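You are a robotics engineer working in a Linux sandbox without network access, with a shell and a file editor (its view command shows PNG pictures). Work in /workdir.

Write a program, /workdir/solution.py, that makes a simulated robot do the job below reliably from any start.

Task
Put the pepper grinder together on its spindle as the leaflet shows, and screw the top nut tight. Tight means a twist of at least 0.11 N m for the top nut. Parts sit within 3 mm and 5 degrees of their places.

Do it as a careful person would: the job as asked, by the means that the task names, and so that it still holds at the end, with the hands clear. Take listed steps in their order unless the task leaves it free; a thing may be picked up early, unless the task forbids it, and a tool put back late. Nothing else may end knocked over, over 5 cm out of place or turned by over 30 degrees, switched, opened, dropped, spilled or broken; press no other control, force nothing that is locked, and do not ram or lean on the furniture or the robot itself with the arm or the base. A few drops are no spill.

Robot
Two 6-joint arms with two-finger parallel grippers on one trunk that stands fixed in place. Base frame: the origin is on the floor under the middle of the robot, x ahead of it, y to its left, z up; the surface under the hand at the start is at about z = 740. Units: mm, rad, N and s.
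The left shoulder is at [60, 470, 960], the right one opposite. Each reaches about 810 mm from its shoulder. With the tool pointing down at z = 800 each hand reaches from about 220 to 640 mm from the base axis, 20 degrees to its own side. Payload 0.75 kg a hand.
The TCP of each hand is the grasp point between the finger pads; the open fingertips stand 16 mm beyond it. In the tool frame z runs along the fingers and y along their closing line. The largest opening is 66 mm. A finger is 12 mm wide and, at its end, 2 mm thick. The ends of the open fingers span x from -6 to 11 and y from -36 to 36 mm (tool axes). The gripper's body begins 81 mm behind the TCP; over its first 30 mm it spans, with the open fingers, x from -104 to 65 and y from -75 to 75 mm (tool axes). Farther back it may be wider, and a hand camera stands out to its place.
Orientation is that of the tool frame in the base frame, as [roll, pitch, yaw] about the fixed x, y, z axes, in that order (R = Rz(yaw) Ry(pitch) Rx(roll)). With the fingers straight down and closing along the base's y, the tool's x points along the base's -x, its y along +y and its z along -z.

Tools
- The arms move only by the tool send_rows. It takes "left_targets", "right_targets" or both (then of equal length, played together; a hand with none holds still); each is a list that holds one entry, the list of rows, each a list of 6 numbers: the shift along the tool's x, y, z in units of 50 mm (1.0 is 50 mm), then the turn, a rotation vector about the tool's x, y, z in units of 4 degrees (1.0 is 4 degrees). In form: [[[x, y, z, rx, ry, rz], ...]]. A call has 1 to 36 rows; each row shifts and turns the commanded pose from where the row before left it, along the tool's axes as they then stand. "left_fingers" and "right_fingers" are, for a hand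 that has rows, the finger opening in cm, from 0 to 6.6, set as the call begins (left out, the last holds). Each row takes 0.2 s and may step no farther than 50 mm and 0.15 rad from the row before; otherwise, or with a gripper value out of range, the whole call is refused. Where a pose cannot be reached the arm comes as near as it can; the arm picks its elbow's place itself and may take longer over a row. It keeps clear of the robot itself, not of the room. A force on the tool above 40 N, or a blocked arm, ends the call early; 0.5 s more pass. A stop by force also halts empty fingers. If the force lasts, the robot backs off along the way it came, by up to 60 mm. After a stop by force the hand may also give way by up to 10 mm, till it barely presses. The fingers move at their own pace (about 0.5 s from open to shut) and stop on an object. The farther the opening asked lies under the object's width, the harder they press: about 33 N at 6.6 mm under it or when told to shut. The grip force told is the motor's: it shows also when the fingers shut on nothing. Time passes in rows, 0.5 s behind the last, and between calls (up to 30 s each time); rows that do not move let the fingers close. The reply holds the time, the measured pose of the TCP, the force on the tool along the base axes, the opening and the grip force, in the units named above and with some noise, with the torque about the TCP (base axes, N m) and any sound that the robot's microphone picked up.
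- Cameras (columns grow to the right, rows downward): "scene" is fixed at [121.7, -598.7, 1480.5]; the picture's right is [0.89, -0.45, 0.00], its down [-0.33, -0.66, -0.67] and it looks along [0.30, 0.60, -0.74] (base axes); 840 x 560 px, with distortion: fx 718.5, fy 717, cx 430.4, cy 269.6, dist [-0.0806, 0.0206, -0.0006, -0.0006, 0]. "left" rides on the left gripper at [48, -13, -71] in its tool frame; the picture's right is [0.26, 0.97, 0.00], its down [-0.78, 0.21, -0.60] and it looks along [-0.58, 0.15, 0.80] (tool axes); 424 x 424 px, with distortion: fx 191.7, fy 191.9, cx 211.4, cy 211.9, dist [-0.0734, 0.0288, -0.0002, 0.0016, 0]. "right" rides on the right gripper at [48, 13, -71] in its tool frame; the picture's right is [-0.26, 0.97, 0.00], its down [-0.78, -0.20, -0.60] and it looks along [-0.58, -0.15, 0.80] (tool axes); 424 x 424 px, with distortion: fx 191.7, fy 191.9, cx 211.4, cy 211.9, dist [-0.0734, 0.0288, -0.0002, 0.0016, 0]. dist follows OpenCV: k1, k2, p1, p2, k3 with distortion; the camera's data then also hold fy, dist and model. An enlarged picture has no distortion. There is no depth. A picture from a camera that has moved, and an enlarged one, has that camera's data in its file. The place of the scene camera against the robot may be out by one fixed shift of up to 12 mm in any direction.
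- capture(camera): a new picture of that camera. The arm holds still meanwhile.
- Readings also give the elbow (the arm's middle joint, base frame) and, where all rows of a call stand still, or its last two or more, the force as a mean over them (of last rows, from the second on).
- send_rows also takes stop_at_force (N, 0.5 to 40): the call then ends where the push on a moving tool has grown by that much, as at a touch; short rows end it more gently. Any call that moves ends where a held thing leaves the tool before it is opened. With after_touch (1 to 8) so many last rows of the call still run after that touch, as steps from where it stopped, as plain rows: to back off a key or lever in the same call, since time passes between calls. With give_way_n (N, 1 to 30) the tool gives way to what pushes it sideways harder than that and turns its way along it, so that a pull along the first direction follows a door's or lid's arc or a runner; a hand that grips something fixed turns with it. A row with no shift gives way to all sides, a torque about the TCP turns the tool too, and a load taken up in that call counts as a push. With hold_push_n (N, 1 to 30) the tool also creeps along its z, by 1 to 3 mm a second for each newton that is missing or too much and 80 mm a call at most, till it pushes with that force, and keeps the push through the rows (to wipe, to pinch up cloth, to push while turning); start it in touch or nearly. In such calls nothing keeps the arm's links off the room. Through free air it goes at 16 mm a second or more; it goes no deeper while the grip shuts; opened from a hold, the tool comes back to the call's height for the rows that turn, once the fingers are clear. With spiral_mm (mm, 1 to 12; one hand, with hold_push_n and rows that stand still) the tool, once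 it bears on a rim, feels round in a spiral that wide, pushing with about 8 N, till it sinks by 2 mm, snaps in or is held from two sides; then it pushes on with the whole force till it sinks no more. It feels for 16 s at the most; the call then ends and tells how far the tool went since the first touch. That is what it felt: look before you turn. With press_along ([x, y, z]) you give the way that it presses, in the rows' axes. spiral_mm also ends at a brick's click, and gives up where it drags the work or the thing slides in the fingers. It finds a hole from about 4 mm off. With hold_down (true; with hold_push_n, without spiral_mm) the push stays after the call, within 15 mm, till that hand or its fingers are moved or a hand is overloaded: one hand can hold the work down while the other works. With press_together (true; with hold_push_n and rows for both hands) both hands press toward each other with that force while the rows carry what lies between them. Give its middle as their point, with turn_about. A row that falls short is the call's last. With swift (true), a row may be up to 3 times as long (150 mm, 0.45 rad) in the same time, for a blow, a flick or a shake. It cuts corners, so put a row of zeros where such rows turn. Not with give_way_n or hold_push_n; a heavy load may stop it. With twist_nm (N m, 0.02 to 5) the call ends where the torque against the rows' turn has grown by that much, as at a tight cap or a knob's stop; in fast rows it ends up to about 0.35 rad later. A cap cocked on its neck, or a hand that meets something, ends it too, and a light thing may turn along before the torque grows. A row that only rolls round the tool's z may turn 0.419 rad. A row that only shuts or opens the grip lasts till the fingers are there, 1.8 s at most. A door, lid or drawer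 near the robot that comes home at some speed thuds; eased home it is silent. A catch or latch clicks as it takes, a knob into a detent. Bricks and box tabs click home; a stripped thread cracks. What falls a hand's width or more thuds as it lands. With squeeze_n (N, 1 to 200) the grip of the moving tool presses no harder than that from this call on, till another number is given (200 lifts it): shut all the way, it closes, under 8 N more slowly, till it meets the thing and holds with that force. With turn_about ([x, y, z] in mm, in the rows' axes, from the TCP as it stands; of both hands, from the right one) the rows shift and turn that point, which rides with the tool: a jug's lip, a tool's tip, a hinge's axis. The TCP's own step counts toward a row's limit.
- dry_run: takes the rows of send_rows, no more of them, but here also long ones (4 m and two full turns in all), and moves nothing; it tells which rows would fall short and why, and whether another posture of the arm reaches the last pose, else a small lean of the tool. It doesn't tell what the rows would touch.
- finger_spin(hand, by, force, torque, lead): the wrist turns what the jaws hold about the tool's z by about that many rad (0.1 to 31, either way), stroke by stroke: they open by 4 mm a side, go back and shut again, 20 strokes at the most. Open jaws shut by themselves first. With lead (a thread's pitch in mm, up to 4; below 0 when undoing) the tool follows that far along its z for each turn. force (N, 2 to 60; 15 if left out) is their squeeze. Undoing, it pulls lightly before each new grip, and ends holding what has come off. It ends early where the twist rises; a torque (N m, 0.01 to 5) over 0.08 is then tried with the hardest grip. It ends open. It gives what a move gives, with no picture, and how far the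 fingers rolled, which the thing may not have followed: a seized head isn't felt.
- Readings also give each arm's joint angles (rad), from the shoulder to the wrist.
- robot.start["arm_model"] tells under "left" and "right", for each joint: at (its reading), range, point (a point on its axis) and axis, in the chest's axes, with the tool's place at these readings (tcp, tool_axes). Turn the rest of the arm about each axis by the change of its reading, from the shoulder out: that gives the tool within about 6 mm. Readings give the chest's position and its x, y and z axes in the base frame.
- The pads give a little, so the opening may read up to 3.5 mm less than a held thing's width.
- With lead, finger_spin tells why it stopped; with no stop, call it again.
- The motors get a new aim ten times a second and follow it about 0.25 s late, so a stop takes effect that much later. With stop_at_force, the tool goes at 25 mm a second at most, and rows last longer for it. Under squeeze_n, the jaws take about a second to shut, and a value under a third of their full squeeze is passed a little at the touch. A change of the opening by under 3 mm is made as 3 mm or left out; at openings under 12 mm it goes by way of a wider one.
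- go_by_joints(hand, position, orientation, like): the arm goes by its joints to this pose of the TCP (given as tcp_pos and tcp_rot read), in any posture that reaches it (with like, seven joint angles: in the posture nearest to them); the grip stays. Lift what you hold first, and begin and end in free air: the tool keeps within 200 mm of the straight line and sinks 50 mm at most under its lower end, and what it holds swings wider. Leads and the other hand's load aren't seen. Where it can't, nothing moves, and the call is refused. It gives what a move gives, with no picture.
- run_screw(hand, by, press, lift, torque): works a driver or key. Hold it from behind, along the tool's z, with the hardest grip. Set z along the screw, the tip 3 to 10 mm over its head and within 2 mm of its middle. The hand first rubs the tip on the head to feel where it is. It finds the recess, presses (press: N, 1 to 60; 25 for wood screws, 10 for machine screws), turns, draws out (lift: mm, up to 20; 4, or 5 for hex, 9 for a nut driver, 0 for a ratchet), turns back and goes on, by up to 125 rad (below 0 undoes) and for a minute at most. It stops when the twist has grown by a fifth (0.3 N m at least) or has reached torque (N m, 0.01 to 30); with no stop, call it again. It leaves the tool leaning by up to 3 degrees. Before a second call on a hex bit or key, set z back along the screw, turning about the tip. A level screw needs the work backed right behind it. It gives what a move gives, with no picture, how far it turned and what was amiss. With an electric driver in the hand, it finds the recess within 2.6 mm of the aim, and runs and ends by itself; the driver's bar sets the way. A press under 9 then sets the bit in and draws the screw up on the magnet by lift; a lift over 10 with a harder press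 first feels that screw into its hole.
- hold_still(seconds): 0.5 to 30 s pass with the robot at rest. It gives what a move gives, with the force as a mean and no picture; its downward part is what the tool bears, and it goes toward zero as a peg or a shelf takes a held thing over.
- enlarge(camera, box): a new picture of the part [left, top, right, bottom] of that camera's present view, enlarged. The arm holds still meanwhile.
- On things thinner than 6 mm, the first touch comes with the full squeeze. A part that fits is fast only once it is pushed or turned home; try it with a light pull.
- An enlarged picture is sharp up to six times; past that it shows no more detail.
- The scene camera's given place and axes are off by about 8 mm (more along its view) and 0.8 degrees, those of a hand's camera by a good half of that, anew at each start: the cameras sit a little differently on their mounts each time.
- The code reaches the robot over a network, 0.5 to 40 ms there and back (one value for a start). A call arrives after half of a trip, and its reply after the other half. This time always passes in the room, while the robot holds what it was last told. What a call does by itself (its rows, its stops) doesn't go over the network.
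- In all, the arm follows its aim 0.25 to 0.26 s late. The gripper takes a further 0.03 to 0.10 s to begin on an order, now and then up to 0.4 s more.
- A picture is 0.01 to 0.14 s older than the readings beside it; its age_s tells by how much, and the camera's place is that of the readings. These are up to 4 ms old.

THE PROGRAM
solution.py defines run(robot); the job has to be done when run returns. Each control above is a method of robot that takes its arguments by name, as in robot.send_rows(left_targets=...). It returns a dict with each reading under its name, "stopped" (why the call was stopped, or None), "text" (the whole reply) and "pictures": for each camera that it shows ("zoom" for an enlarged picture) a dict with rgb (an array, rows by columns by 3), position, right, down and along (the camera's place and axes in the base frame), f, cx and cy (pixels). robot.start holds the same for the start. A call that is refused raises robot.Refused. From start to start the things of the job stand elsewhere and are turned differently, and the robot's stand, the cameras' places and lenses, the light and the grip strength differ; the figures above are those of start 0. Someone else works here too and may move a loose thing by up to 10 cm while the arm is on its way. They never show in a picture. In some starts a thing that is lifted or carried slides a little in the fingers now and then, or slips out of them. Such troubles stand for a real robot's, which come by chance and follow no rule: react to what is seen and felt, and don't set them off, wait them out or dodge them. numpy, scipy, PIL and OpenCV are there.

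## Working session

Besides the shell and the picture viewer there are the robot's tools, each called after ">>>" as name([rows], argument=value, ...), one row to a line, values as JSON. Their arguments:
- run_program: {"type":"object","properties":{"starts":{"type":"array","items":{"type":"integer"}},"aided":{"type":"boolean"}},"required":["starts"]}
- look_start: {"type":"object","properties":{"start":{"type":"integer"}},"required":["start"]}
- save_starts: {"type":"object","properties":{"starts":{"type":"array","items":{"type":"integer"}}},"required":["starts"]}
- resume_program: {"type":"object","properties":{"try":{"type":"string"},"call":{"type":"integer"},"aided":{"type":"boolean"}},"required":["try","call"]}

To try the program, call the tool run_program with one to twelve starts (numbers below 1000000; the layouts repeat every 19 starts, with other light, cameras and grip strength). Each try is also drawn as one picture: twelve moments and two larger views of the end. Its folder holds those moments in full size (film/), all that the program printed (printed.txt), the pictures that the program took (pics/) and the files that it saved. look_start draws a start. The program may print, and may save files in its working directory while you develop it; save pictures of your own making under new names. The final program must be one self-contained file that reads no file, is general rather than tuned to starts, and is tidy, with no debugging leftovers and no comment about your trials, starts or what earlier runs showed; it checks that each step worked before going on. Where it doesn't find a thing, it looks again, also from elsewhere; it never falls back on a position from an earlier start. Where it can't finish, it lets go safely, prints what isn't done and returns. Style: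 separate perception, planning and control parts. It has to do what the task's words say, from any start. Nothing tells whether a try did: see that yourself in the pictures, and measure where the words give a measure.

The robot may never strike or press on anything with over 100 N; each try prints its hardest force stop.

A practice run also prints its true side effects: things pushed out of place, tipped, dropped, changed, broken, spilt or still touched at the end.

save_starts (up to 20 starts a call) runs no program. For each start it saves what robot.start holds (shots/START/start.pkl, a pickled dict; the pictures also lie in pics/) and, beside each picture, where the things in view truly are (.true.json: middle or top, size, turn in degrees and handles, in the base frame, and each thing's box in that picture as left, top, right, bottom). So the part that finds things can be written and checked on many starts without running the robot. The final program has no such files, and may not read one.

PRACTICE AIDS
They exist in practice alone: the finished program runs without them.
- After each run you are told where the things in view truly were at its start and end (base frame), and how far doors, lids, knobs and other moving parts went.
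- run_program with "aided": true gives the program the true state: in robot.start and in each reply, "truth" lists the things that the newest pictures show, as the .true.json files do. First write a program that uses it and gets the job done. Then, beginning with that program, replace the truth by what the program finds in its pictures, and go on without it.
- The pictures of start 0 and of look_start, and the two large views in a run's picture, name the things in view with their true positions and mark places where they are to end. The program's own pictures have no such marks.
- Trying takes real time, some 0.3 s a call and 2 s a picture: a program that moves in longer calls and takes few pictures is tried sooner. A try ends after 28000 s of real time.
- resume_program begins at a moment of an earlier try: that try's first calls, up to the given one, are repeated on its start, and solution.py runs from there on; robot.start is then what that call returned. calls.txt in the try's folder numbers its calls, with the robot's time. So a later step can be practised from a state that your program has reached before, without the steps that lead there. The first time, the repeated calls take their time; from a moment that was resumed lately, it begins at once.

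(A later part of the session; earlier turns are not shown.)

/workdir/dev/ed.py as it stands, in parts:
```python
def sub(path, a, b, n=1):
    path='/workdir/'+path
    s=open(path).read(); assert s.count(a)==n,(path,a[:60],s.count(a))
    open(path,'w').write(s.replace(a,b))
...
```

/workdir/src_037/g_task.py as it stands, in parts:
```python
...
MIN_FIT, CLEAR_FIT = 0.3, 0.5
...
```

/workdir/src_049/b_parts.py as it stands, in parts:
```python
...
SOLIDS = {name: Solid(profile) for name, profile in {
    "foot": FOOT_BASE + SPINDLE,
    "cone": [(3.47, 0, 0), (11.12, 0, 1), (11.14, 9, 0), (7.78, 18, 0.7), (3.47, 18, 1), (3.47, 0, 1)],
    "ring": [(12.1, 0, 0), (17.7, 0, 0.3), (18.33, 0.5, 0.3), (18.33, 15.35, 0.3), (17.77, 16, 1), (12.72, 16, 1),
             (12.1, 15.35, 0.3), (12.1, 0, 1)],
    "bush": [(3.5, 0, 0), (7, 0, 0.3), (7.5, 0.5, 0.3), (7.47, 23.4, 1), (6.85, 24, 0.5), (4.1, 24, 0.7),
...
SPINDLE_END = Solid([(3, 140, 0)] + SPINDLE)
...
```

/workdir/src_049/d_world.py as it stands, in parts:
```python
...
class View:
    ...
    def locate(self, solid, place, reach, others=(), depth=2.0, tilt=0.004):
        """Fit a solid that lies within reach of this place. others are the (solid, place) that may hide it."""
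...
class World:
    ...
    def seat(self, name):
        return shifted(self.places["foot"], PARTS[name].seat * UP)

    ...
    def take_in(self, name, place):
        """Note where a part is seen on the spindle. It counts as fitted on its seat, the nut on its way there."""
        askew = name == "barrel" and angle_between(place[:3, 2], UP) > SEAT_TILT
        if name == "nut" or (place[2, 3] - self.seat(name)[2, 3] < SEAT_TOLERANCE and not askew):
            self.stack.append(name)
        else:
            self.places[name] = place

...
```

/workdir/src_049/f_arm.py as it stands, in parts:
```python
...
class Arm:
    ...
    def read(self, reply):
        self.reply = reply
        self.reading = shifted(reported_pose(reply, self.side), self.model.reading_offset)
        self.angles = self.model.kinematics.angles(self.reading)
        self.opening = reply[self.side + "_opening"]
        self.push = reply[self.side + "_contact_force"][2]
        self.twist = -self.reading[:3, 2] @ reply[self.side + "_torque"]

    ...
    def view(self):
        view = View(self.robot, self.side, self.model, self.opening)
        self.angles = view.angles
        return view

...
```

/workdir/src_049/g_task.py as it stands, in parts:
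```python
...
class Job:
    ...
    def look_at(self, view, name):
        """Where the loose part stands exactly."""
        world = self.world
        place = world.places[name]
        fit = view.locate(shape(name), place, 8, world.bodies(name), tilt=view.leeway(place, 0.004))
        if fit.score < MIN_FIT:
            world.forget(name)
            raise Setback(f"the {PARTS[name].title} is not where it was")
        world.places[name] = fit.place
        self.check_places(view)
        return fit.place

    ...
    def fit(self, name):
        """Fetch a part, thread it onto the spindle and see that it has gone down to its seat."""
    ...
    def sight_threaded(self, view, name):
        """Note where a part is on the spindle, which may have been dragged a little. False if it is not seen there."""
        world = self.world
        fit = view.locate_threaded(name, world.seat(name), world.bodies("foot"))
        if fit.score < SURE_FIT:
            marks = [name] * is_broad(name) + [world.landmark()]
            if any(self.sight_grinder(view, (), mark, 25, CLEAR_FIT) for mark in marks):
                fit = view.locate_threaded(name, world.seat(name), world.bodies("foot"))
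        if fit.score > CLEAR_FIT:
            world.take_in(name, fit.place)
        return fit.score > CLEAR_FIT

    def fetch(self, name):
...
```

```bash
cd /workdir && cat dev/ed.py && python3 - <<'EOF'
exec(open('/workdir/dev/ed.py').read())
p='/workdir/src/g_task.py'
sub(p,'''        if fit.score > CLEAR_FIT:
            world.take_in(name, fit.place)
        return fit.score > CLEAR_FIT
''','''        seen = fit.score > CLEAR_FIT and (name != "nut" or self.covers_tip(view, fit))
        if seen:
            world.take_in(name, fit.place)
        return seen

    def covers_tip(self, view, nut):
        """Whether the spindle's tip is in view, and this fit of the nut explains it better than the bare end does."""
        world = self.world
        others = [(SOLIDS[name], world.seat(name)) for name in ("head", "collar")]
        return 0 < view.locate(SPINDLE_END, world.places["foot"], 4, others, depth=1.0).score < nut.score
''')
sub(p,'''        if fit.score < MIN_FIT:
            world.stack.remove("nut")
''','''        if fit.score < MIN_FIT or (fit.score < CLEAR_FIT and not self.covers_tip(view, fit)):
            world.stack.remove("nut")
''')
EOF
awk 'length>120' src/*.py; dev/mk.sh dev/dbg.py; cat dev/dbg.py | head -150
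```

```text
def sub(path, a, b, n=1):
    path='/workdir/'+path
    s=open(path).read(); assert s.count(a)==n,(path,a[:60],s.count(a))
    open(path,'w').write(s.replace(a,b))
def cut(path, a, b, new):
    """replace from the start of a up to the start of b"""
    path='/workdir/'+path
    s=open(path).read(); i=s.index(a); j=s.index(b,i+1) if b else len(s)
    open(path,'w').write(s[:i]+new+s[j:])
2455 solution.py


# ---- development only
import pickle, time, sys, traceback
np.set_printoptions(precision=2, suppress=True, linewidth=220)
LOG = []; FITS = []; TAG = ['']; OUT = open('out.txt', 'w'); TRUTH = {}; NCALL = [0]; KEEP = True
_N={'pepper grinder foot':'foot','cone burr':'cone','ring burr':'ring','spindle bush':'bush','pepper grinder barrel':'barrel','spindle guide':'guide','pepper grinder head':'head','brass collar':'collar','top nut':'nut'}
def say(*a): print(NCALL[0], *a, file=OUT, flush=True)
class Tap:
    def __init__(s, robot):
        s._r = robot; s.start = robot.start; s.Refused = robot.Refused
    def __getattr__(s, name):
        f = getattr(s._r, name)
        def call(**kw):
            r = f(**kw); NCALL[0] += 1
            TRUTH.update({_N[t['name']]: t for t in r.get('truth', []) or [] if t['name'] in _N})
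            o = dict(r)
            o['pictures'] = {c: {k: (cv2.imencode('.png', v)[1] if k == 'rgb' else v) for k, v in p.items()} for c, p in r.get('pictures', {}).items()}
            LOG.append(dict(name=name, kw=kw, r=o, tag=TAG[-1]))
            for k in r:
                if 'out of reach' in k: say('   SHORT', r[k])
            if r.get('stopped'): say('   STOPPED', name, r['stopped'])
            for l in r['text'].split('\n'):
                if 'sound' in l or 'heard' in l: say('   ', l)
            return r
        return call
def tru(n):
    t = TRUTH.get(n); return t and (t['centre'], t['tilt'])
def wrap(cls, name, after=None, tag=True):
    f = getattr(cls, name)
    def g(self, *a, **k):
        if tag: TAG.append(name)
        try: r = f(self, *a, **k)
        finally:
            if tag: TAG.pop()
        if after: after(self, r, *a, **k)
        return r
    setattr(cls, name, g)
def sname(so): return next((n for n, s in [*SOLIDS.items(), ('base', BARE_FOOT), ('tip', SPINDLE_END), ('all', GRINDER)] if s is so), '?')
def deg(a): return np.degrees(a)
def _loc(v, f, so, place, reach, others=(), **k):
    c = UP * (167 if so is SPINDLE_END else so.height / 2)
    say('    locate', TAG[-1], sname(so), '%.2f' % f.score, transform(f.place, c), 'd', transform(f.place, c) - transform(place, c), 'tilt %.1f' % deg(angle_between(f.place[:3, 2], place[:3, 2])))
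    FITS.append(dict(call=len(LOG), n=NCALL[0], tag=TAG[-1], name=sname(so), score=f.score, guess=inverse(v.camera) @ place, fit=inverse(v.camera) @ f.place, camera=v.camera, mount=v.model.mount, opening=v.opening, others=[(sname(s), inverse(v.camera) @ p) for s, p in others]))
wrap(View, 'locate', _loc, False)
def _fol(a, r, tools, *x, **k):
    say('      %s %s rows %d' % (a.side[0], TAG[-1], len(tools)), a.tool[:3, 3], 'miss', a.tool[:3, 3] - tools[-1][:3, 3], deg(turn_vector(a.tool[:3, :3] @ tools[-1][:3, :3].T)).round(1), 'F', np.array(a.reply[a.side + '_contact_force']).round(), 'op', a.opening)
wrap(Arm, 'follow', _fol, False)
wrap(Arm, 'settle')
def _rl(a, r, *x, **k):
    say('    ROLL' if len(x) > 1 else '    BEAR', x, k, 'q5 %.2f' % a.angles[5], a.tool[:3, 3], 'F', a.reply[a.side + '_contact_force'], 'T', a.reply[a.side + '_torque'], 'op', a.opening, a.reply[a.side + '_finger_force'])
wrap(Arm, 'roll_to', _rl); wrap(Arm, 'bear_down', _rl); wrap(Arm, 'ease_off')
wrap(Job, 'sight_grinder', lambda j, r, *a, **k: say('      true', *[(n, *[int(c) for c in TRUTH[n]['centre']], int(TRUTH[n]['yaw']), TRUTH[n]['tilt']) for n in ('foot', 'nut') if n in TRUTH]), False)
def _surv(j, r):
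    say('survey', {n: p[:2, 3].round() for n, p in j.world.places.items()}, 'wall', j.world.wall)
    for s, m in j.world.calibration.models.items(): say(s, deg(m.errors[:6]), m.errors[6:9], m.given_mount[:3, 3], m.reading_offset)
wrap(Job, 'survey', _surv)
wrap(Job, 'pick', lambda j, r, n, g: say('PICKED', n, g.side, 'tilt %.0f yaw %.0f' % (deg(np.arccos(min(-g.tool[2, 2], 1))), deg(np.arctan2(-g.tool[0, 1], g.tool[1, 1]))), 'grip at', transform(r.hold, PARTS[n].grip * UP), 'axis', r.hold[:3, 2], tru(n)))
wrap(Job, 'measure_hold', lambda j, r, a, v: say('    hold', transform(a.hold, PARTS[a.part].grip * UP), deg(np.arctan2(a.hold[:2, 2], -a.hold[2, 2]))))
wrap(Job, 'sight_tip', lambda j, r, *a: say('  TIP', r, tru('foot')))
wrap(Job, 'enter', lambda j, r, a, *x: say('  ENTER', a.part, r))
wrap(View, 'locate_threaded', lambda v, r, n, seat, o: say('SEAT', n, '%.2f' % r.score, r.place[:3, 3] - seat[:3, 3], tru(n), tru('foot')))
wrap(Job, 'lower', lambda j, r, a, ro, h, *x: say('  LOWER', a.part, r, '%.1f' % (a.bottom[2] - TABLE_Z - h)))
for n in ('pass_ring', 'set_down', 'look_at', 'go', 'let_go', 'take', 'steady', 'withdraw'): wrap(Job, n)
wrap(Job, 'find', lambda j, r, n: say('FOUND', n, j.world.places.get(n, np.eye(4))[:3, 2:].T.ravel(), tru(n)))
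def desc(t): return 'none' if t is None else 'tilt %.0f yaw %.0f bank %.0f at %s' % (deg(np.arctan2(t[2, 0], -t[2, 2])) * -1, deg(np.arctan2(-t[0, 1], t[1, 1])), deg(np.arcsin(t[2, 1])), t[:3, 3].round())
wrap(Planner, 'making_room', lambda p, r, n: say('MAKEROOM', n, r and (r.name, r.spot[:2, 3])), False)
wrap(World, 'candidates', lambda w, r, v, n: say('  CAND', n, *['%.2f %s lean %.0f head %.0f;' % (f.score, transform(f.place, shape(n).middle).round(), deg(np.arccos(np.clip(f.place[2, 2], -1, 1))), deg(heading_of(f.place))) for f in r], tru(n)), False)
wrap(Job, 'sight_ring', lambda j, r, *a: say('  RINGSHIFT', j.world.ring_shift), False)
wrap(Planner, 'righting', lambda p, r, n: say('RIGHTING', n, r[0].side, desc(r[0].tool), '%.1f' % r[0].cost), False)
_sd = Job.set_down
def set_down(j, a, tool): say('SETDOWN', a.part, a.side, desc(tool), 'lean %.0f' % deg(np.arccos(np.clip((tool @ a.hold)[2, 2], -1, 1)))); return _sd(j, a, tool)
Job.set_down = set_down
wrap(Job, 'sight_nut', lambda j, r, *a: say('  GAP %.1f' % r[1], 'rel', 'nut' in TRUTH and 'foot' in TRUTH and (TRUTH['nut']['yaw'] - TRUTH['foot']['yaw']) % 360))
wrap(Job, 'stroke', lambda j, r, a, *x: say('  STROKE', x, r))
wrap(Job, 'tighten')
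def snap(j, what):
    w = j.world; c = w.calibration
    pickle.dump(dict(what=what, models={s: (m.errors, m.seen_tcp, m.given_mount, m.reading_offset) for s, m in c.models.items()}, cal=(c.marks, [tuple(x) for x in c.sightings]),
        world={k: v for k, v in vars(w).items() if k != 'calibration'},
        arms={s: {k: v for k, v in vars(a).items() if k not in ('robot', 'model', 'reply')} for s, a in j.arms.items()},
        job={k: v for k, v in vars(j).items() if k not in ('robot', 'world', 'planner', 'arms', 'working')}, working=j.working and j.working.side), open('snap_%d.pkl' % NCALL[0], 'wb'))
    say('SNAP', what[0])
def restore(robot, run, call):
    D = pickle.load(open('/workdir/runs/%s/log.pkl' % run, 'rb')); S = pickle.load(open('/workdir/runs/%s/snap_%d.pkl' % (run, call), 'rb'))
    robot.start = D['start']; j = Job(robot); c = j.world.calibration; NCALL[0] = call
    for s, m in c.models.items(): vars(m).update(zip(('errors', 'seen_tcp', 'given_mount', 'reading_offset'), S['models'][s]))
    c.marks, c.sightings = S['cal'][0], [Sighting(*x) for x in S['cal'][1]]
    vars(j.world).update(S['world']); vars(j).update(S['job']); j.working = j.arms.get(S['working'])
    for s, a in j.arms.items(): vars(a).update(S['arms'][s])
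    return j, S['what']
def before(name, what):
    f = getattr(Job, name)
    def g(j, *a): snap(j, what(j)); return f(j, *a)
    setattr(Job, name, g)
before('recover', lambda j: (j.world.next_part() if j.foot_placed else 'foot',))
_jr = Job.run
def _jrun(j):
    try: _jr(j)
    except Failure: raise
    except Exception: say(traceback.format_exc()); raise
Job.run = _jrun
_run = run
def run(robot):
    robot = Tap(robot); _print = print
    globals()['print'] = lambda *a, **k: _print(*a, **k) if 'file' in k else (say('PRINT', *a), _print(*a))
    try: globals().get('experiment', _run)(robot)
    except Exception: say(traceback.format_exc()); _print(traceback.format_exc()[-300:])
    finally: import resource; say('CPU', time.process_time(), 'MB', resource.getrusage(resource.RUSAGE_SELF).ru_maxrss // 1024); pickle.dump(dict(start=robot.start, log=LOG, fits=FITS), open('log.pkl', 'wb'))Traceback (most recent call last):
  File "<stdin>", line 3, in <module>
  File "<string>", line 3, in sub
FileNotFoundError: [Errno 2] No such file or directory: '/workdir//workdir/src/g_task.py'
```

```bash
cd /workdir && python3 - <<'EOF'
exec(open('/workdir/dev/ed.py').read())
p='src/g_task.py'
sub(p,'''        if fit.score > CLEAR_FIT:
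            world.take_in(name, fit.place)
        return fit.score > CLEAR_FIT
''','''        seen = fit.score > CLEAR_FIT and (name != "nut" or self.covers_tip(view, fit))
        if seen:
            world.take_in(name, fit.place)
        return seen

    def covers_tip(self, view, nut):
        """Whether the spindle's tip is in view, and this fit of the nut explains it better than the bare end does."""
        world = self.world
        others = [(SOLIDS[name], world.seat(name)) for name in ("head", "collar")]
        return 0 < view.locate(SPINDLE_END, world.places["foot"], 4, others, depth=1.0).score < nut.score
''')
sub(p,'''        if fit.score < MIN_FIT:
            world.stack.remove("nut")
''','''        if fit.score < MIN_FIT or (fit.score < CLEAR_FIT and not self.covers_tip(view, fit)):
            world.stack.remove("nut")
''')
EOF
awk 'length>120' src/*.py; dev/mk.sh dev/dbg.py; cat src/e_plan.py
```

```text
2462 solution.py


# ======================================================================================
# Planning
# ======================================================================================

FULL_OPENING = 66.0
MAX_REACH = 598.0
TRUNK_FRONT, TRUNK_TOP, STAND_RADIUS = 176.0, 845.0, 110.0
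ROLL_SPAN = 2.6
YAWS = np.radians(np.arange(-180, 180, 10))
TILTS = np.radians([0, 10, 20, 30, 35])
RIGHTING_TILTS = np.radians([-48, -42, -35, -20, 0, 20, 35, 42, 48])
LAID_LEAN = np.radians(85)
ROUTE_HEIGHTS = (0, 810, 870, 910, 950, 1000, 1060)
SEARCH_HEIGHT = 960.0
MARGIN = 25.0  # the room kept on the way, where the hand trails its command
FAIR_ROOM, SCANT_ROOM = 7.0, 3.0  # the least room at a grip, as a rule and where nothing else helps
NEIGHBOURHOOD = 130.0  # things that are farther from a part are not in the way of gripping it
EASY_STRAIN, MAX_STRAIN = 0.7, 1.1
DETOUR = 4.0  # what it must save to move a thing first
ROLLING = 70.0  # about how far a part goes when it is dropped

STEADY_TILT, STEADY_HEIGHT, STEADY_APPROACH = np.radians(75), 72.0, 65.0
STEADY_PAD = np.array([2.0, 0.0, 3.0])

Grasp = namedtuple("Grasp", "cost side tool")
Move = namedtuple("Move", "name spot grasp")
# A spot for putting a part down. regrip_costs tell for each heading how hard it is to stand it up if it lies there.
Spot = namedtuple("Spot", "position cost regrip_costs")


def box_points(*spans, step=10.0):
    """Points on the faces of a box."""
    axes = [np.linspace(low, high, int(np.ceil(abs(high - low) / step)) + 1) for low, high in spans]
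    points = np.stack(np.meshgrid(*axes), -1).reshape(-1, 3)
    return points[(points[..., None] == np.array(spans)).any((1, 2))]


def body_points(side):
    """The hand without its fingers, in the tool frame: rail, camera, bracket and wrist."""
    camera = -13 * SIDES[side]
    return np.vstack([box_points((-36, 16), (-75, 75), (-108, -81)),
                      box_points((16, 66), (camera - 11, camera + 11), (-92, -68)),
                      box_points((-106, -25), (-32, 32), (-152, -106), step=14),
                      box_points((-35, 35), (-35, 35), (-230, -108), step=18)])


def finger_points(opening):
    slices = []
    for z in np.arange(18.5, -82, -10):
        grown = min((18.5 - z) / 70, 1)
        slices.append(box_points((-5 - 30 * grown, 9 + 15 * grown), (0, 3 + 27 * grown), (z, z)))
    finger = np.vstack(slices) + [0, opening / 2, 0]
    return np.vstack([finger, finger * [1, -1, 1]])


def open_width(name):
    """The finger opening with which a part is approached and let go."""
    return min(FULL_OPENING, grip_width(name) + 20)


def grip_width(name):
    solid = SOLIDS[name]
    return 2 * solid.r[np.abs(solid.z - PARTS[name].grip) < 30].max()


def pad_point(name):
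    """Where a part is held, in the tool frame: mid-pad, but the nut on the wrist's axis."""
    return np.array([0.0 if name == "nut" else 2.0, 0.0, PARTS[name].pad])


def grip_point(name, place):
    return transform(place, PARTS[name].grip * UP)


def over(tools, height):
    """The poses this much higher, with the fingers moved in their own plane."""
    closing = tools[..., :3, 1]
    up = UP - closing * closing[..., 2:]
    return shifted(tools, np.asarray(height)[..., None] * up / up[..., 2:])


def grip_poses(name, place, rotations):
    """The tool's poses, so turned, that have the part between the pads and the fingertips no lower than it."""
    tools = pose(rotations, grip_point(name, place) - rotations @ pad_point(name))
    fingertips = (tools[..., 2, :3] @ FINGER_OUTLINE[1:3].T).min(-1) + tools[..., 2, 3]
    fingertips = fingertips - np.abs(tools[..., 2, 1]) * open_width(name) / 2
    lowest = transform(place, SOLIDS[name].shell())[:, 2].min()
    return over(tools, np.maximum(lowest + 0.5 - fingertips, 0))


def fallen_grips(name, place, tilt):
    """Sets of the hand's rotations, all so tilted, that take a fallen part in the same way.

    Round a part that lies, the hand may bank as far as its fingertips still reach past the part's axis.
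    """
    if not lying(place):
        return [hand_turn(YAWS, tilt)]
    limit = np.arcsin(min((SOLIDS[name].radius - 3.5) / (open_width(name) / 2), 0.5))
    banks = turn(np.linspace(-limit, limit, 5)[:, None] * unit(place[:3, 2] * [1, 1, 0]))
    return [banks @ hand_turn(heading_of(place) + flip, tilt) for flip in (0, np.pi)]


def planned_hold(name, tilt):
    """A part's pose in the tool frame when the hand takes it with this tilt."""
    return inverse(grip_poses(name, np.eye(4), hand_turn(0, tilt)))


def holding_pose(hold, rotation, place):
    """The tool's pose, turned about like this, that holds the part at this place."""
    rotation = turn_onto(rotation @ hold[:3, 2], place[:3, 2]) @ rotation
    return pose(rotation, place[:3, 3] - rotation @ hold[:3, 3])


def upright_pose(hold, rotation, bottom):
    return holding_pose(hold, rotation, pose(position=bottom))


def all_yaws(tool, spot):
    """A pose that is meant for the table's origin, brought to this spot and turned about it by each yaw."""
    return shifted(pose(turn(YAWS[:, None] * UP)) @ tool, spot - TABLE_Z * UP)


def resting_poses(name, hold, spot, lean=0.0):
    """The tool's poses, one for each yaw, that hold the part with this lean on the level of the spot."""
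    tilt = np.arctan2(-hold[0, 2], -hold[2, 2])
    lean = np.copysign(lean, tilt)
    return all_yaws(holding_pose(hold, hand_turn(0, tilt - lean), resting(SOLIDS[name], lean)), spot)


def safe_lean(name):
    """A lean from which a part that is let go drops onto its bottom and stays there."""
    solid = SOLIDS[name]
    return 0.6 * np.arctan2(solid.r[1], solid.height / 2)


def end_for_end(name, place):
    return place @ pose(turn([0, np.pi, 0]), SOLIDS[name].height * UP)


def cheapest(grasps):
    return min(grasps, key=lambda grasp: grasp.cost)


def hover_height(name):
    """How far over its grip the hand looks at a part."""
    return 40.0 if name == "foot" else max(40.0, SOLIDS[name].height - PARTS[name].grip + 35)


def captive_height(name):
    """How low a part's bottom must be over the table for the part to stay on the spindle when it is let go."""
    return SPINDLE_TOP - 8 - (0 if is_snug(name) else SOLIDS[name].height)


def built_up_to(name, foot):
    """(solid, place) of the foot and of all that is on it when it is this part's turn."""
    return [(SOLIDS[each], shifted(foot, PARTS[each].seat * UP)) for each in list(PARTS)[:list(PARTS).index(name)]]


def steady_poses(foot, rotations):
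    """The tool's poses, so turned, that have the waist of the fitted barrel between the pads."""
    return pose(rotations, transform(foot, STEADY_HEIGHT * UP) - rotations @ STEADY_PAD)


def backed_off(tools):
    return shifted(tools, -STEADY_APPROACH * tools[..., :3, 2])


def effort(strain, room):
    """The cost of working with this strain and this much room."""
    return strain ** 2 + 3 * np.maximum(1 - room / 28, 0) ** 2


def hardship(strain, room):
    """The effort where there is no other way; it rises steeply at the limits instead of ruling a pose out."""
    return effort(strain, room) + 40 * np.maximum(strain - 0.85, 0) + np.maximum(10 - room, 0)


class Planner:
    """Chooses arms, grips, spots and routes that can be reached and keep clear of things."""

    def __init__(self, world):
        self.world, self.models = world, world.calibration.models
        self.bodies = {side: body_points(side) for side in SIDES}
        self.shunned = {side: [] for side in SIDES}
        self.least_room = FAIR_ROOM

    def shun(self, side, tool):
        """Prefer other poses from now on to those like this one, at which something went wrong."""
        self.shunned[side].append(tool)

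    def strain(self, side, tools, easy_twist=1.0):
        """How hard these poses are for the arm: 0 is easy, above 1 is not to be tried."""
        model = self.models[side]
        kinematics, angles = model.kinematics, model.motor_angles(tools)
        reach = np.linalg.norm(kinematics.wrist(tools) - kinematics.shoulder, axis=-1)
        spare = np.minimum(angles - kinematics.limits[:, 0], kinematics.limits[:, 1] - angles).min(-1)
        return np.max([(reach - MAX_REACH) / 50 + 1, (0.35 - spare) / 0.25, (0.6 - angles[..., 4]) / 0.35,
                       (np.abs(angles[..., 3]) - easy_twist) / 0.6, 0 * reach], 0)

    def posts(self, bodies):
        """Upright cylinders (x, y, radius, top) round these (solid, place)."""
        posts = []
        for solid, place in bodies:
            for piece in (BARE_FOOT, SPINDLE_END) if solid is SOLIDS["foot"] else (solid,):
                shell = transform(place, piece.shell(count=8))
                middle = (shell.min(0) + shell.max(0))[:2] / 2
                posts.append((*middle, np.linalg.norm(shell[:, :2] - middle, axis=1).max(), shell[:, 2].max()))
        return posts

    def room_to_trunk(self, side, tools, points):
        """How far the hand is, by the robot's own reckoning, from the trunk and the shoulders' stands."""
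        model = self.models[side]
        commands = shifted(model.kinematics.tool(model.motor_angles(tools)), -model.reading_offset)
        x, y, z = np.moveaxis(placed(commands, points), -1, 0)
        shoulder = np.abs(model.kinematics.shoulder)
        stands = np.hypot(x - shoulder[0], np.abs(y) - shoulder[1]) - STAND_RADIUS
        return np.minimum(np.maximum(x - TRUNK_FRONT, z - TRUNK_TOP), np.maximum(stands, z - shoulder[2])).min(1)

    def clearance(self, side, tools, opening, posts, load=np.zeros((0, 3))):
        """The least room that the hand, its load and the forearm have at each of these poses."""
        kinematics = self.models[side].kinematics
        own = np.vstack([self.bodies[side], load, finger_points(opening)])
        points = placed(tools, own)
        elbows, wrists = kinematics.links(kinematics.angles(tools))[0], kinematics.wrist(tools)
        forearm = wrists[:, None] + np.linspace(0, 1, 12)[:, None] * (elbows - wrists)[:, None]
        room = points[:, :len(self.bodies[side]) + len(load), 2].min(1) - TABLE_Z
        room = np.minimum(room, self.room_to_trunk(side, tools, own[::3]))
        for cloud, thickness in ((points, 0), (forearm, 40)):
            x, y, z = np.moveaxis(cloud, -1, 0).astype(np.float32)
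            recess = np.maximum(np.minimum(0.3 * (z - TABLE_Z), 0.7 * (LEAFLET_TOP - z)), 0)
            gaps = np.maximum(self.world.wall + recess - x, z - LEAFLET_TOP)
            for post_x, post_y, radius, top in posts:
                gaps = np.minimum(gaps, np.maximum(np.hypot(x - post_x, y - post_y) - radius, z - top))
            room = np.minimum(room, gaps.min(1) - thickness)
        return room

    def costs(self, side, tools, rises, opening, posts, fineness=0.0):
        """The cost of working at each pose and at these heights over it; infinite where that is not possible.

        fineness is how much it counts that an arm near its limits does not come to rest where it is sent.
        """
        strain = np.max([self.strain(side, over(tools, rise)) for rise in rises], 0)
        room = np.where(strain <= 1, np.inf, 0)
        for rise in {min(rises), max(rises)}:
            able = room > self.least_room
            if able.any():
                room[able] = np.minimum(room[able], self.clearance(side, over(tools[able], rise), opening, posts))
        roll = np.abs(self.models[side].motor_angles(tools)[:, 5])
        costs = effort(strain + 0.1 * roll, room) + fineness * np.maximum(strain - EASY_STRAIN, 0)
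        costs[room <= self.least_room] = np.inf
        for tool in self.shunned[side]:
            near = np.linalg.norm(tools[:, :3, 3] - tool[:3, 3], axis=1) < 90
            costs += 2 * (near & (np.linalg.norm(tools[:, :3, :3] - tool[:3, :3], axis=(1, 2)) < 0.55))
        return costs

    def best(self, side, tools, rises, name, bodies, fineness=0.0):
        """The best of these poses for holding a part. The smaller that is, the less sure a banked grip is."""
        costs = self.costs(side, tools, rises, open_width(name), self.posts(bodies), fineness)
        costs += (60 * tools[:, 2, 1] / SOLIDS[name].radius) ** 2
        return Grasp(costs.min(), side, tools[costs.argmin()])

    def on_table(self, side, name, hold, place, bodies):
        """The best pose of the hand that holds a part, so held, upright at this place."""
        return self.best(side, resting_poses(name, hold, place[:3, 3]), (0, hover_height(name)), name, bodies)

    def on_spindle(self, side, name, hold, foot, bodies):
        """The best pose of the hand that holds a part, so held, on the spindle's tip."""
        low = self.stop_height(side, name, hold) - SPINDLE_TOP
        tools = resting_poses(name, hold, foot[:3, 3] + SPINDLE_TOP * UP)
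        return self.best(side, tools, (low, low / 2, 20), name, bodies, 20.0)

    def stop_height(self, side, name, hold):
        """How high a part's bottom is over the table when the hand can follow it no farther down the spindle."""
        body = transform(inverse(hold), self.bodies[side])
        overhead = body[np.hypot(body[:, 0], body[:, 1]) < 13, 2].min(initial=np.inf)
        return max(PARTS[name].seat + 2.0, SPINDLE_TOP + 6 - overhead)

    def fitting(self, name, place, foot, bodies):
        """The best grasp of a part at this place with which it can go onto the spindle in its turn."""
        grinder, grasps = built_up_to(name if off_axis(place, foot) > BARREL_PLAY else "cone", foot), []
        for side, tilt in itertools.product(SIDES, TILTS[:1] if name == "nut" else TILTS):
            hold = planned_hold(name, tilt)
            grasp = self.on_table(side, name, hold, place, bodies + grinder)
            onward = self.on_spindle(side, name, hold, foot, bodies).cost if np.isfinite(grasp.cost) else 0
            grasps.append(grasp._replace(cost=grasp.cost + onward + abs(np.degrees(tilt) - PARTS[name].tilt) / 30))
        return cheapest(grasps)

    def carrying(self, name, spot):
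        """The best grasp of a part with which it can be stood on this spot."""
        grasps, bodies = [], self.world.bodies(name)
        for side, tilt in itertools.product(SIDES, TILTS):
            hold = planned_hold(name, tilt)
            grasp = self.on_table(side, name, hold, self.world.places[name], bodies)
            onward = self.on_table(side, name, hold, spot, bodies).cost if np.isfinite(grasp.cost) else 0
            grasps.append(grasp._replace(cost=grasp.cost + onward))
        return cheapest(grasps)

    def steadying(self, side, foot):
        """The best grasp of the fitted barrel from the hand's own side."""
        tools = steady_poses(foot, hand_turn(-SIDES[side] * np.radians(np.arange(70, 140, 5)), STEADY_TILT))
        costs = np.max([hardship(self.strain(side, each, 1.8), self.clearance(side, each, FULL_OPENING, []))
                        for each in (tools, backed_off(tools))], 0)
        return Grasp(costs.min(), side, tools[costs.argmin()])
< truncated lines 307-347 >
...hold = planned_hold(name, np.radians(PARTS[name].tilt))
                taking = (self.on_table(side, name, planned_hold(name, tilt), place, bodies + built_up_to(name, foot))
                          for side, tilt in itertools.product(SIDES, TILTS))
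                threading = (self.on_spindle(side, name, hold, foot, bodies) for side in SIDES)
                cost = 5 + min(cheapest(taking).cost, 20) + min(cheapest(threading).cost, 100)
            total += cost
        return total

    def next_grasp(self, name, place):
        """The best grasp of a part at this place with which it can be fitted now."""
        world = self.world
        return self.fitting(name, place, world.places["foot"], world.bodies(name, "foot", *world.stack))

    def move(self, name, spots, limit=np.inf):
        """The move of a part to that one of the spots which is best to go on from; None if all cost over the limit."""
        best = None
        for spot in spots:
            grasp = self.carrying(name, spot)
            if grasp.cost < limit:
                cost = grasp.cost + (self.job_cost(spot) if name == "foot" else self.next_grasp(name, spot).cost)
                if cost < limit:
                    limit, best = cost, Move(name, spot, grasp)
        return best

    def placing_foot(self):
        """The move of the foot to a better spot for the job; None if it stands well enough."""
        return self.move("foot", self.free_spots("foot", 12), self.job_cost(self.world.places["foot"]) - DETOUR)

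    def relaying(self, name, cost):
        """The move of a part to a spot from which it is fitted at well under this cost; None if there is none."""
        return self.move(name, self.free_spots(name, 14), cost - DETOUR) if cost > DETOUR else None

    def making_room(self, name):
        """The move of the neighbour that is most in the way of a part; None if none can be moved."""
        world, here = self.world, self.world.places[name]
        gaps = {other: off_axis(place, here) - SOLIDS[other].height / 3 for other, place in world.places.items()
                if world.movable(other) and upright(place) and BARREL_PLAY < off_axis(place, here) < NEIGHBOURHOOD}
        moves = (self.move(other, [spot for spot in self.free_spots(other, 20) if off_axis(spot, here) > NEIGHBOURHOOD])
                 for other in sorted(gaps, key=gaps.get))
        return next(filter(None, moves), None)

    def resting_spots(self, name, home):
        """Spots for a part, with costs that are low near its home and where it is good to go on from."""
        places = self.free_spots(name, 14) + [standing(home)] * bool(self.room_at(name, home[None]) > 5)
        can_plan, posts = name != "foot" and "foot" in self.world.places, self.posts(self.world.bodies(name))
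        slants = grip_poses(name, resting(SOLIDS[name], np.pi / 2), hand_turn([0, np.pi], np.radians([-35, 35])))
        spots = []
        for place in places:
            cost = off_axis(place, standing(home)) / 100 + (can_plan and min(self.next_grasp(name, place).cost, 5))
            regrips = [self.costs(side, all_yaws(tool, place[:3, 3]), (0, 40), open_width(name), posts)
                       for side in SIDES for tool in slants]
            spots.append(Spot(place[:3, 3], cost, np.min(regrips, 0).clip(max=10)))
        return spots

    def putting_down(self, side, name, hold, spots):
        """The best pose in which to let go of a part, so held, on one of the spots.

        It is stood up if the hand can lean that far; else it is laid down so that the next grip can stand it up.
        """
        posts, grasps = self.posts(self.world.bodies(name)), [Grasp(np.inf, side, None)]
        for (lean, extra), spot in itertools.product(((0.0, 0), (safe_lean(name), 2), (LAID_LEAN, 15)), spots):
            overhang = np.sin(lean) * SOLIDS[name].height / 2
            if cheapest(grasps).cost > spot.cost + extra and self.room_at(name, spot.position[None, :2]) > overhang:
                tools = resting_poses(name, hold, spot.position, lean)
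                costs = self.costs(side, tools, (0, hover_height(name)), open_width(name), posts)
                costs += spot.cost + extra + 4 * max(tools[0, 2, 2] + 0.65, 0)
                if lean == LAID_LEAN:
                    headings = [heading_of(tool @ hold) for tool in tools]
                    costs += np.interp(headings, YAWS, spot.regrip_costs, period=2 * np.pi)
                grasps.append(Grasp(costs.min(), side, tools[costs.argmin()]))
        return cheapest(grasps)

    def righting(self, name):
        """The best grasp of a fallen part for putting it down again, and its place as that grasp takes it."""
        found, bodies = self.world.places[name], self.world.bodies(name)
        spots, options = self.resting_spots(name, found[:2, 3]), [(Grasp(np.inf, None, None), found)]
        places = [found, end_for_end(name, found)] if name in REVERSIBLE else [found]
        for side, place, tilt in itertools.product(SIDES, places, RIGHTING_TILTS):
            for rotations in fallen_grips(name, place, tilt):
                grasp = self.best(side, grip_poses(name, place, rotations), (0, hover_height(name)), name, bodies)
                if np.isfinite(grasp.cost):
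                    onward = self.putting_down(side, name, inverse(grasp.tool) @ place, spots)
                    options.append((grasp._replace(cost=grasp.cost + onward.cost), place))
        return min(options, key=lambda option: option[0].cost)

    def lookouts(self, side, spot):
        """Poses, high over everything, from which the hand's camera sees this spot and what is round it."""
        yaws = np.radians(np.arange(-180, 180, 20))
        positions = [*spot, SEARCH_HEIGHT] - 60 * np.c_[np.cos(yaws), np.sin(yaws), np.zeros_like(yaws)]
        tools = pose(hand_turn(yaws, np.radians(15)), positions)
        costs, chosen = self.costs(side, tools, (0,), FULL_OPENING, []), []
        while np.isfinite(costs.min()) and len(chosen) < 3:
            chosen.append(tools[costs.argmin()])
            costs[np.cos(yaws - yaws[costs.argmin()]) > 0.6] = np.inf
        return chosen

    def tip_look(self, side, name, hold, tool, eyes):
        """A pose near this one, in which the held part is on the tip, from which the camera sees the tip past it.

        It is well aside from the eyes that have looked before, or if there are none, from a good second look.
        """
        model, solid = self.models[side], SOLIDS[name]
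        tip = transform(tool, hold[:3, 3])
        end = tip + np.array([(x, y, z) for x in (-5, 5) for y in (-5, 5) for z in (4, -15)])
        sideways, fingers = tool[:3, 1], finger_shadow(model.mount, grip_width(name), 0.04)
        shifts = np.array([up * UP + across * sideways + out * np.cross(sideways, UP) for up in (28, 34, 42, 55)
                           for across in (-40, -25, -12, 0, 12, 25, 40) for out in (-40, -20, 0, 15, 30, 45)])
        tools = shifted(tool, shifts)
        able = self.clearance(side, tools, grip_width(name), self.posts(self.world.bodies())) > 10
        for index in np.flatnonzero(able):
            camera, part = tools[index] @ model.mount, inverse(tools[index] @ hold)
            seen = transform(inverse(camera), end)
            able[index] = not (fingers(seen).any() or (np.abs(seen[:, :2]) > 1.05 * seen[:, 2:]).any()
                               or solid.hides(transform(part, end), transform(part, camera[:3, 3])).any())
        if not able.any():
            raise Setback("the spindle's tip cannot be seen past it")
        tools = tools[able]
        costs = np.linalg.norm(shifts[able], axis=1) / 500 + 2 * np.maximum(self.strain(side, tools) - 1, 0)
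        sights = unit((tools @ model.mount)[:, :3, 3] - tip)
        asides = np.minimum(angle_between(sights[:, None], np.array(eyes) - tip if eyes else sights), 0.45)
        merit = asides.min(1) - 1.2 * costs if eyes else (asides - 1.2 * costs).max(1) - costs
        return tools[merit.argmax()]

    def heading(self, side, tool):
        """The hand's yaw, counted the way round that the wrist can turn."""
        waist = self.models[side].kinematics.angles(tool)[0]
        return waist + (np.arctan2(-tool[0, 1], tool[1, 1]) - waist + np.pi) % (2 * np.pi) - np.pi

    def leg(self, side, start, end, step):
        """Poses about step apart from start to end, drawn in where they lie beyond the arm's reach."""
        kinematics = self.models[side].kinematics
        swing = self.heading(side, end) - self.heading(side, start)
        turning = abs(swing) + angle_between(start[:3, 2], turn(-swing * UP) @ end[:3, 2])
        count = int(np.ceil(max(np.linalg.norm(end[:3, 3] - start[:3, 3]) / step, turning / 0.12, 1e-3)))
        shares = np.arange(1, count + 1) / count
        tools = between(start, pose(turn(-swing * UP) @ end[:3, :3], end[:3, 3]), shares)
        tools[:, :3, :3] = turn(shares[:, None] * swing * UP) @ tools[:, :3, :3]
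        out = kinematics.wrist(tools) - kinematics.shoulder
        level = np.linalg.norm(out[:, :2], axis=1)
        excess = np.maximum(level - np.sqrt(MAX_REACH ** 2 - out[:, 2] ** 2), 0)
        return shifted(tools, -excess[:, None] * unit(out * [1, 1, 0]))

    def swing(self, side, start, end):
        """Poses on the way on which all joints turn evenly from start to end."""
        kinematics = self.models[side].kinematics
        first, last = kinematics.angles(start), kinematics.angles(end)
        return kinematics.tool(np.linspace(first, last, int(np.abs(last - first).max() / 0.08) + 2)[1:])

    def raised(self, tool, height, retreat):
        """The pose at no less than this height and, if it is near the leaflets, drawn back from them by retreat."""
        return shifted(tool, [-retreat * (tool[0, 3] > self.world.wall - 120), 0, max(height - tool[2, 3], 0)])

    def way_up(self, side, start, height, opening, load):
        """The way straight up to this height, or else a slanting one if that keeps clearer of the leaflets."""
        posts = self.posts(self.world.bodies())
        ways = [self.leg(side, start, self.raised(start, height, retreat), 20) for retreat in (0, 50)]
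        here, *rooms = (self.clearance(side, tools, opening, posts, load).min() for tools in (start[None], *ways))
        return ways[int(rooms[0] < min(here - 5, rooms[1], 5))]

    def over_posts(self, tools, points, posts):
        """These poses, each raised as far as it and its neighbours must be for the points to pass over the posts."""
        x, y, z = np.moveaxis(placed(tools, points), -1, 0).astype(np.float32)
        lifts = np.maximum(TABLE_Z + MARGIN - z.min(1), 0)
        for post_x, post_y, radius, top in posts:
            over = (x - post_x) ** 2 + (y - post_y) ** 2 < (radius + MARGIN) ** 2
            lifts = np.maximum(lifts, (over * (top + MARGIN - z)).max(1))
        heights = np.pad(tools[:, 2, 3] + lifts, 1, "edge")
        heights = np.max([heights[:-2], heights[1:-1], heights[2:]], 0)
        return shifted(tools, (heights - tools[:, 2, 3])[:, None] * UP)

    def exposure(self, points):
        """How likely a part that is dropped at each of these points is to roll out of reach."""
        return np.exp(-self.world.inset(points) / ROLLING)

    def hazard(self, tools, load):
        """How bad it would be to lose the load on this way: the higher and the nearer to an edge, the worse."""
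        shells = placed(tools, load)
        falls = np.maximum(shells[..., 2].min(1) - TABLE_Z - 30, 0)
        harms = 4 + falls * (0.2 + self.exposure(shells.mean(1)))
        return (harms[1:] + harms[:-1]) @ np.linalg.norm(np.diff(tools[:, :3, 3], axis=0), axis=1)

    def carrying_route(self, side, start, goal, opening, step, load):
        """The clear way that keeps a load lowest and farthest from the table's edges."""
        posts, spots = self.posts(self.world.bodies()), self.world.grid(35)
        points = np.vstack([self.bodies[side], load, finger_points(opening)])[::3]
        ends = np.array([start, goal])
        detours = np.linalg.norm(spots[:, None] - ends[:, :2, 3], axis=2).sum(1) - off_axis(start, goal)
        rotation, ways = ends[ends[:, 2, 3].argmax(), :3, :3], []
        for spot in [*ends[:, :2, 3], *spots[detours < 140]]:
            before, after = (pose(rotation, [*spot, height]) for height in ends[:, 2, 3])
            halves = [np.vstack([a[None], self.leg(side, a, b, step)]) for a, b in ((start, before), (after, goal))]
            ways.append(np.vstack([ends[:1], *(self.over_posts(half, points, posts) for half in halves), ends[1:]]))
        for way in sorted(ways, key=lambda way: self.hazard(way, load))[:12]:
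            tools = self.through(side, way, step)
            spare, _ = self.way_room(side, np.vstack([start[None], tools]), opening, load, MARGIN - 4)
            if spare > -1 and self.strain(side, tools).max() < 1.2:
                return tools
        return self.route(side, start, goal, opening, step, load)

    def through(self, side, stations, step):
        """Poses about step apart from the first of these stations through the others."""
        legs = [self.leg(side, a, b, step) for a, b in zip(stations, stations[1:]) if not np.allclose(a, b, atol=0.02)]
        return np.vstack(legs) if legs else np.array(stations[-1:])

    def way_room(self, side, tools, opening, load, margin):
        """The least room on a way beyond what is wanted, and the least beyond what must not be missing.

        Wanted is the margin, but over the way's ends only the room that there is at these.
        """
        room = self.clearance(side, tools, opening, self.posts(self.world.bodies()), load)
        corners = placed(tools, np.array([[0, -75, -90], [0, 75, -90], [0, 0, 0]]))[..., :2]
        asides = np.linalg.norm(corners[:, None] - corners[[0, -1]], axis=-1).max(-1)
        wanted = np.minimum((room[[0, -1]] + 0.25 * asides).min(1), margin)
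        return (room - wanted).min(), room.min() - min(room[0] - 5, 0)

    def route(self, side, start, goal, opening, step, load):
        """The lowest way from start to goal that keeps clear, or else the clearest one; None if all touch things."""
        options = [(-np.inf, None)]
        for (back, retreat), height in itertools.product(((0, 0), (70, 0), (20, 50)), ROUTE_HEIGHTS):
            rise, fall = (self.raised(end, height, retreat) for end in (start, goal))
            across = self.leg(side, rise, fall, 10)
            halfway = shifted(across[len(across) // 2], [-back, 0, 0])
            tools = self.through(side, [start, rise, halfway, fall, goal], step)
            spare, least = self.way_room(side, np.vstack([start[None], tools]), opening, load, MARGIN)
            overstrain = 10 * max(self.strain(side, tools).max() - 1.4, 0)
            if least > overstrain:
                options.append((spare - overstrain, tools))
                if spare - overstrain > -1:
                    break
        return max(options, key=lambda option: option[0])[1]
```

```bash
cd /workdir && cat src/f_arm.py; sed -n 1,14p src/c_see.py; tail -8 src/b_parts.py
```

```text
# ======================================================================================
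# Control
# ======================================================================================

ROW_SHIFT, ROW_TURN, MAX_ROWS = 50.0, np.radians(4), 36
MAX_TRIM = 0.07
TOUCH, BLOCKED = 9.0, 16.0


class Arm:
    """Moves one hand to true poses, making up for the joints' offsets, sag and friction."""

    def __init__(self, robot, side, model):
        self.robot, self.side, self.model = robot, side, model
        self.read(robot.start)
        self.take_stand()
        self.part, self.hold = None, None

    def read(self, reply):
        self.reply = reply
        self.reading = shifted(reported_pose(reply, self.side), self.model.reading_offset)
        self.angles = self.model.kinematics.angles(self.reading)
        self.opening = reply[self.side + "_opening"]
        self.push = reply[self.side + "_contact_force"][2]
        self.twist = -self.reading[:3, 2] @ reply[self.side + "_torque"]

    @property
    def tool(self):
        """Where the hand is."""
        return self.model.tool(self.angles)

    @property
    def aim(self):
        """Where the hand was last sent."""
        return self.model.tool(self.model.kinematics.angles(self.command) - self.trim)

    @property
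    def load(self):
        """Points round what the hand holds, in the tool frame."""
        return transform(self.hold, SOLIDS[self.part].shell()) if self.part else np.zeros((0, 3))

    @property
    def bottom(self):
        """Where the middle of the held part's bottom is."""
        return transform(self.tool, self.hold[:3, 3])

    def view(self):
        view = View(self.robot, self.side, self.model, self.opening)
        self.angles = view.angles
        return view

    def follow(self, tools, width=None, **options):
        """Pass through these poses, one to a row. False if the robot stopped on the way."""
        commands = [self.command]
        for command in self.model.kinematics.tool(self.model.motor_angles(np.array(tools)) + self.trim):
            step = inverse(commands[-1]) @ command
            count = int(max(np.linalg.norm(step[:3, 3]) / 48, np.linalg.norm(turn_vector(step[:3, :3])) / 0.145)) + 1
            commands.extend(between(commands[-1], command, np.arange(1, count + 1) / count))
        return self.send(inverse(np.array(commands[:-1])) @ np.array(commands[1:]), width, **options)

    def send(self, steps, width=None, **options):
        """Make these steps, each in the tool's axes. False if the robot stopped on the way."""
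        shifts, turns = steps[:, :3, 3], turn_vector(steps[:, :3, :3])
        rows = np.c_[shifts / ROW_SHIFT, turns / ROW_TURN].tolist()
        if width is not None:
            options[self.side + "_fingers"] = width / 10
        for first in range(0, len(rows), MAX_ROWS):
            self.read(self.robot.send_rows(**{self.side + "_targets": [rows[first:first + MAX_ROWS]]}, **options))
            fell_short = "out of reach" in self.reply["text"]
            if fell_short:
                self.stay()
            if fell_short or self.reply["stopped"]:
                self.take_stand()
                return False
        for step in pose(turn(turns), shifts):
            self.command = self.command @ step
        return True

    def take_stand(self):
        """Go on from where the hand stands, after the robot has changed its command by itself."""
        self.command, self.trim = self.reading, np.zeros(6)

    def stay(self):
        """Bring the robot's command back to where the hand is, after rows that it could not follow."""
        position, orientation, like = (self.reply[self.side + key] for key in ("_tcp_pos", "_tcp_rot", "_joint angles"))
        with contextlib.suppress(self.robot.Refused):
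            self.robot.go_by_joints(hand=self.side, position=position, orientation=orientation, like=like)

    @property
    def roll(self):
        """The angle to which the last joint was last sent."""
        return self.model.kinematics.angles(self.command)[5]

    def roll_to(self, angle, step, **options):
        """Turn the last joint alone."""
        swing = angle - self.roll
        count = int(abs(swing) / step) + 1
        return self.send(pose(turn(np.full((count, 1), swing / count) * UP)), **options)

    def bear_down(self, force, **options):
        down = -self.reading[2, :3]
        self.send(pose(position=np.zeros((8, 3))), hold_push_n=force, press_along=down.tolist(), **options)

    def ease_off(self):
        """Take back a push until only the joints' friction is left of it."""
        self.take_stand()
        for _ in range(12):
            if self.push < 4:
                break
            self.straight(shifted(self.aim, np.clip(self.push / 4, 1.5, 5) * UP), 2)
        self.take_stand()

    def travel(self, tools, width=None):
        """Follow a route and come to rest gently."""
        before = tools[-2] if len(tools) > 1 else self.aim
        self.trim = np.zeros(6)
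        return self.follow([*tools[:-1], *between(before, tools[-1], [0.6, 0.9, 1.0])], width)

    def straight(self, goal, step, **options):
        start = self.aim
        count = int(np.linalg.norm(goal[:3, 3] - start[:3, 3]) / step) + 1
        return self.follow(between(start, goal, np.arange(1, count + 1) / count), **options)

    def fingers(self, width, **options):
        self.follow([self.aim] * 2, width, **options)

    def correct(self, gain):
        """Learn from how far the hand has come to rest off its aim."""
        self.trim = np.clip(self.trim + gain * (self.model.motor_angles(self.aim) - self.angles), -MAX_TRIM, MAX_TRIM)

    def settle(self, goal, point, rise, tolerance, tries=8):
        """Come down on the goal until this point of the tool frame is there, each time making up for the last miss.

        Small corrections would stick in the joints' friction; a fresh approach repeats well.
        """
        for attempt in range(tries):
            if not self.follow([over(goal, share * rise) for share in (1, 1, 0.6, 0.25, 0)]):
                return False
            if self.push > BLOCKED:
                return False
            miss = transform(self.tool, point) - transform(goal, point)
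            if np.hypot(*miss[:2]) < tolerance * (1 + attempt / tries) and abs(miss[2]) < 1.0 + attempt / tries:
                return True
            self.correct(1.0 if attempt == 0 else 0.6)
        return np.hypot(*miss[:2]) < 3 * tolerance


# ======================================================================================
# Perception: pictures, and shapes fitted to their edges
# ======================================================================================

EDGE_FLOOR = 0.04

Outline = namedtuple("Outline", "points pixels normals slopes weights share")
Fit = namedtuple("Fit", "place score")
Patch = namedtuple("Patch", "middle score")


class Picture:
    """The outer profile of a fitted part from this height on it, with heights over the table."""
    solid = SOLIDS[name]
    rows = np.c_[solid.r, solid.z + PARTS[name].seat, solid.crease][1:solid.z.argmax() + 1]
    return rows[rows[:, 1] >= PARTS[name].seat + above].tolist()


GRINDER = Solid(FOOT_BASE[:5] + outside("barrel", 1) + outside("guide", 8) + [(23, 117.5, 1)] + outside("head", 1)
                + outside("collar", 1) + [(0, 157, 0)])
```

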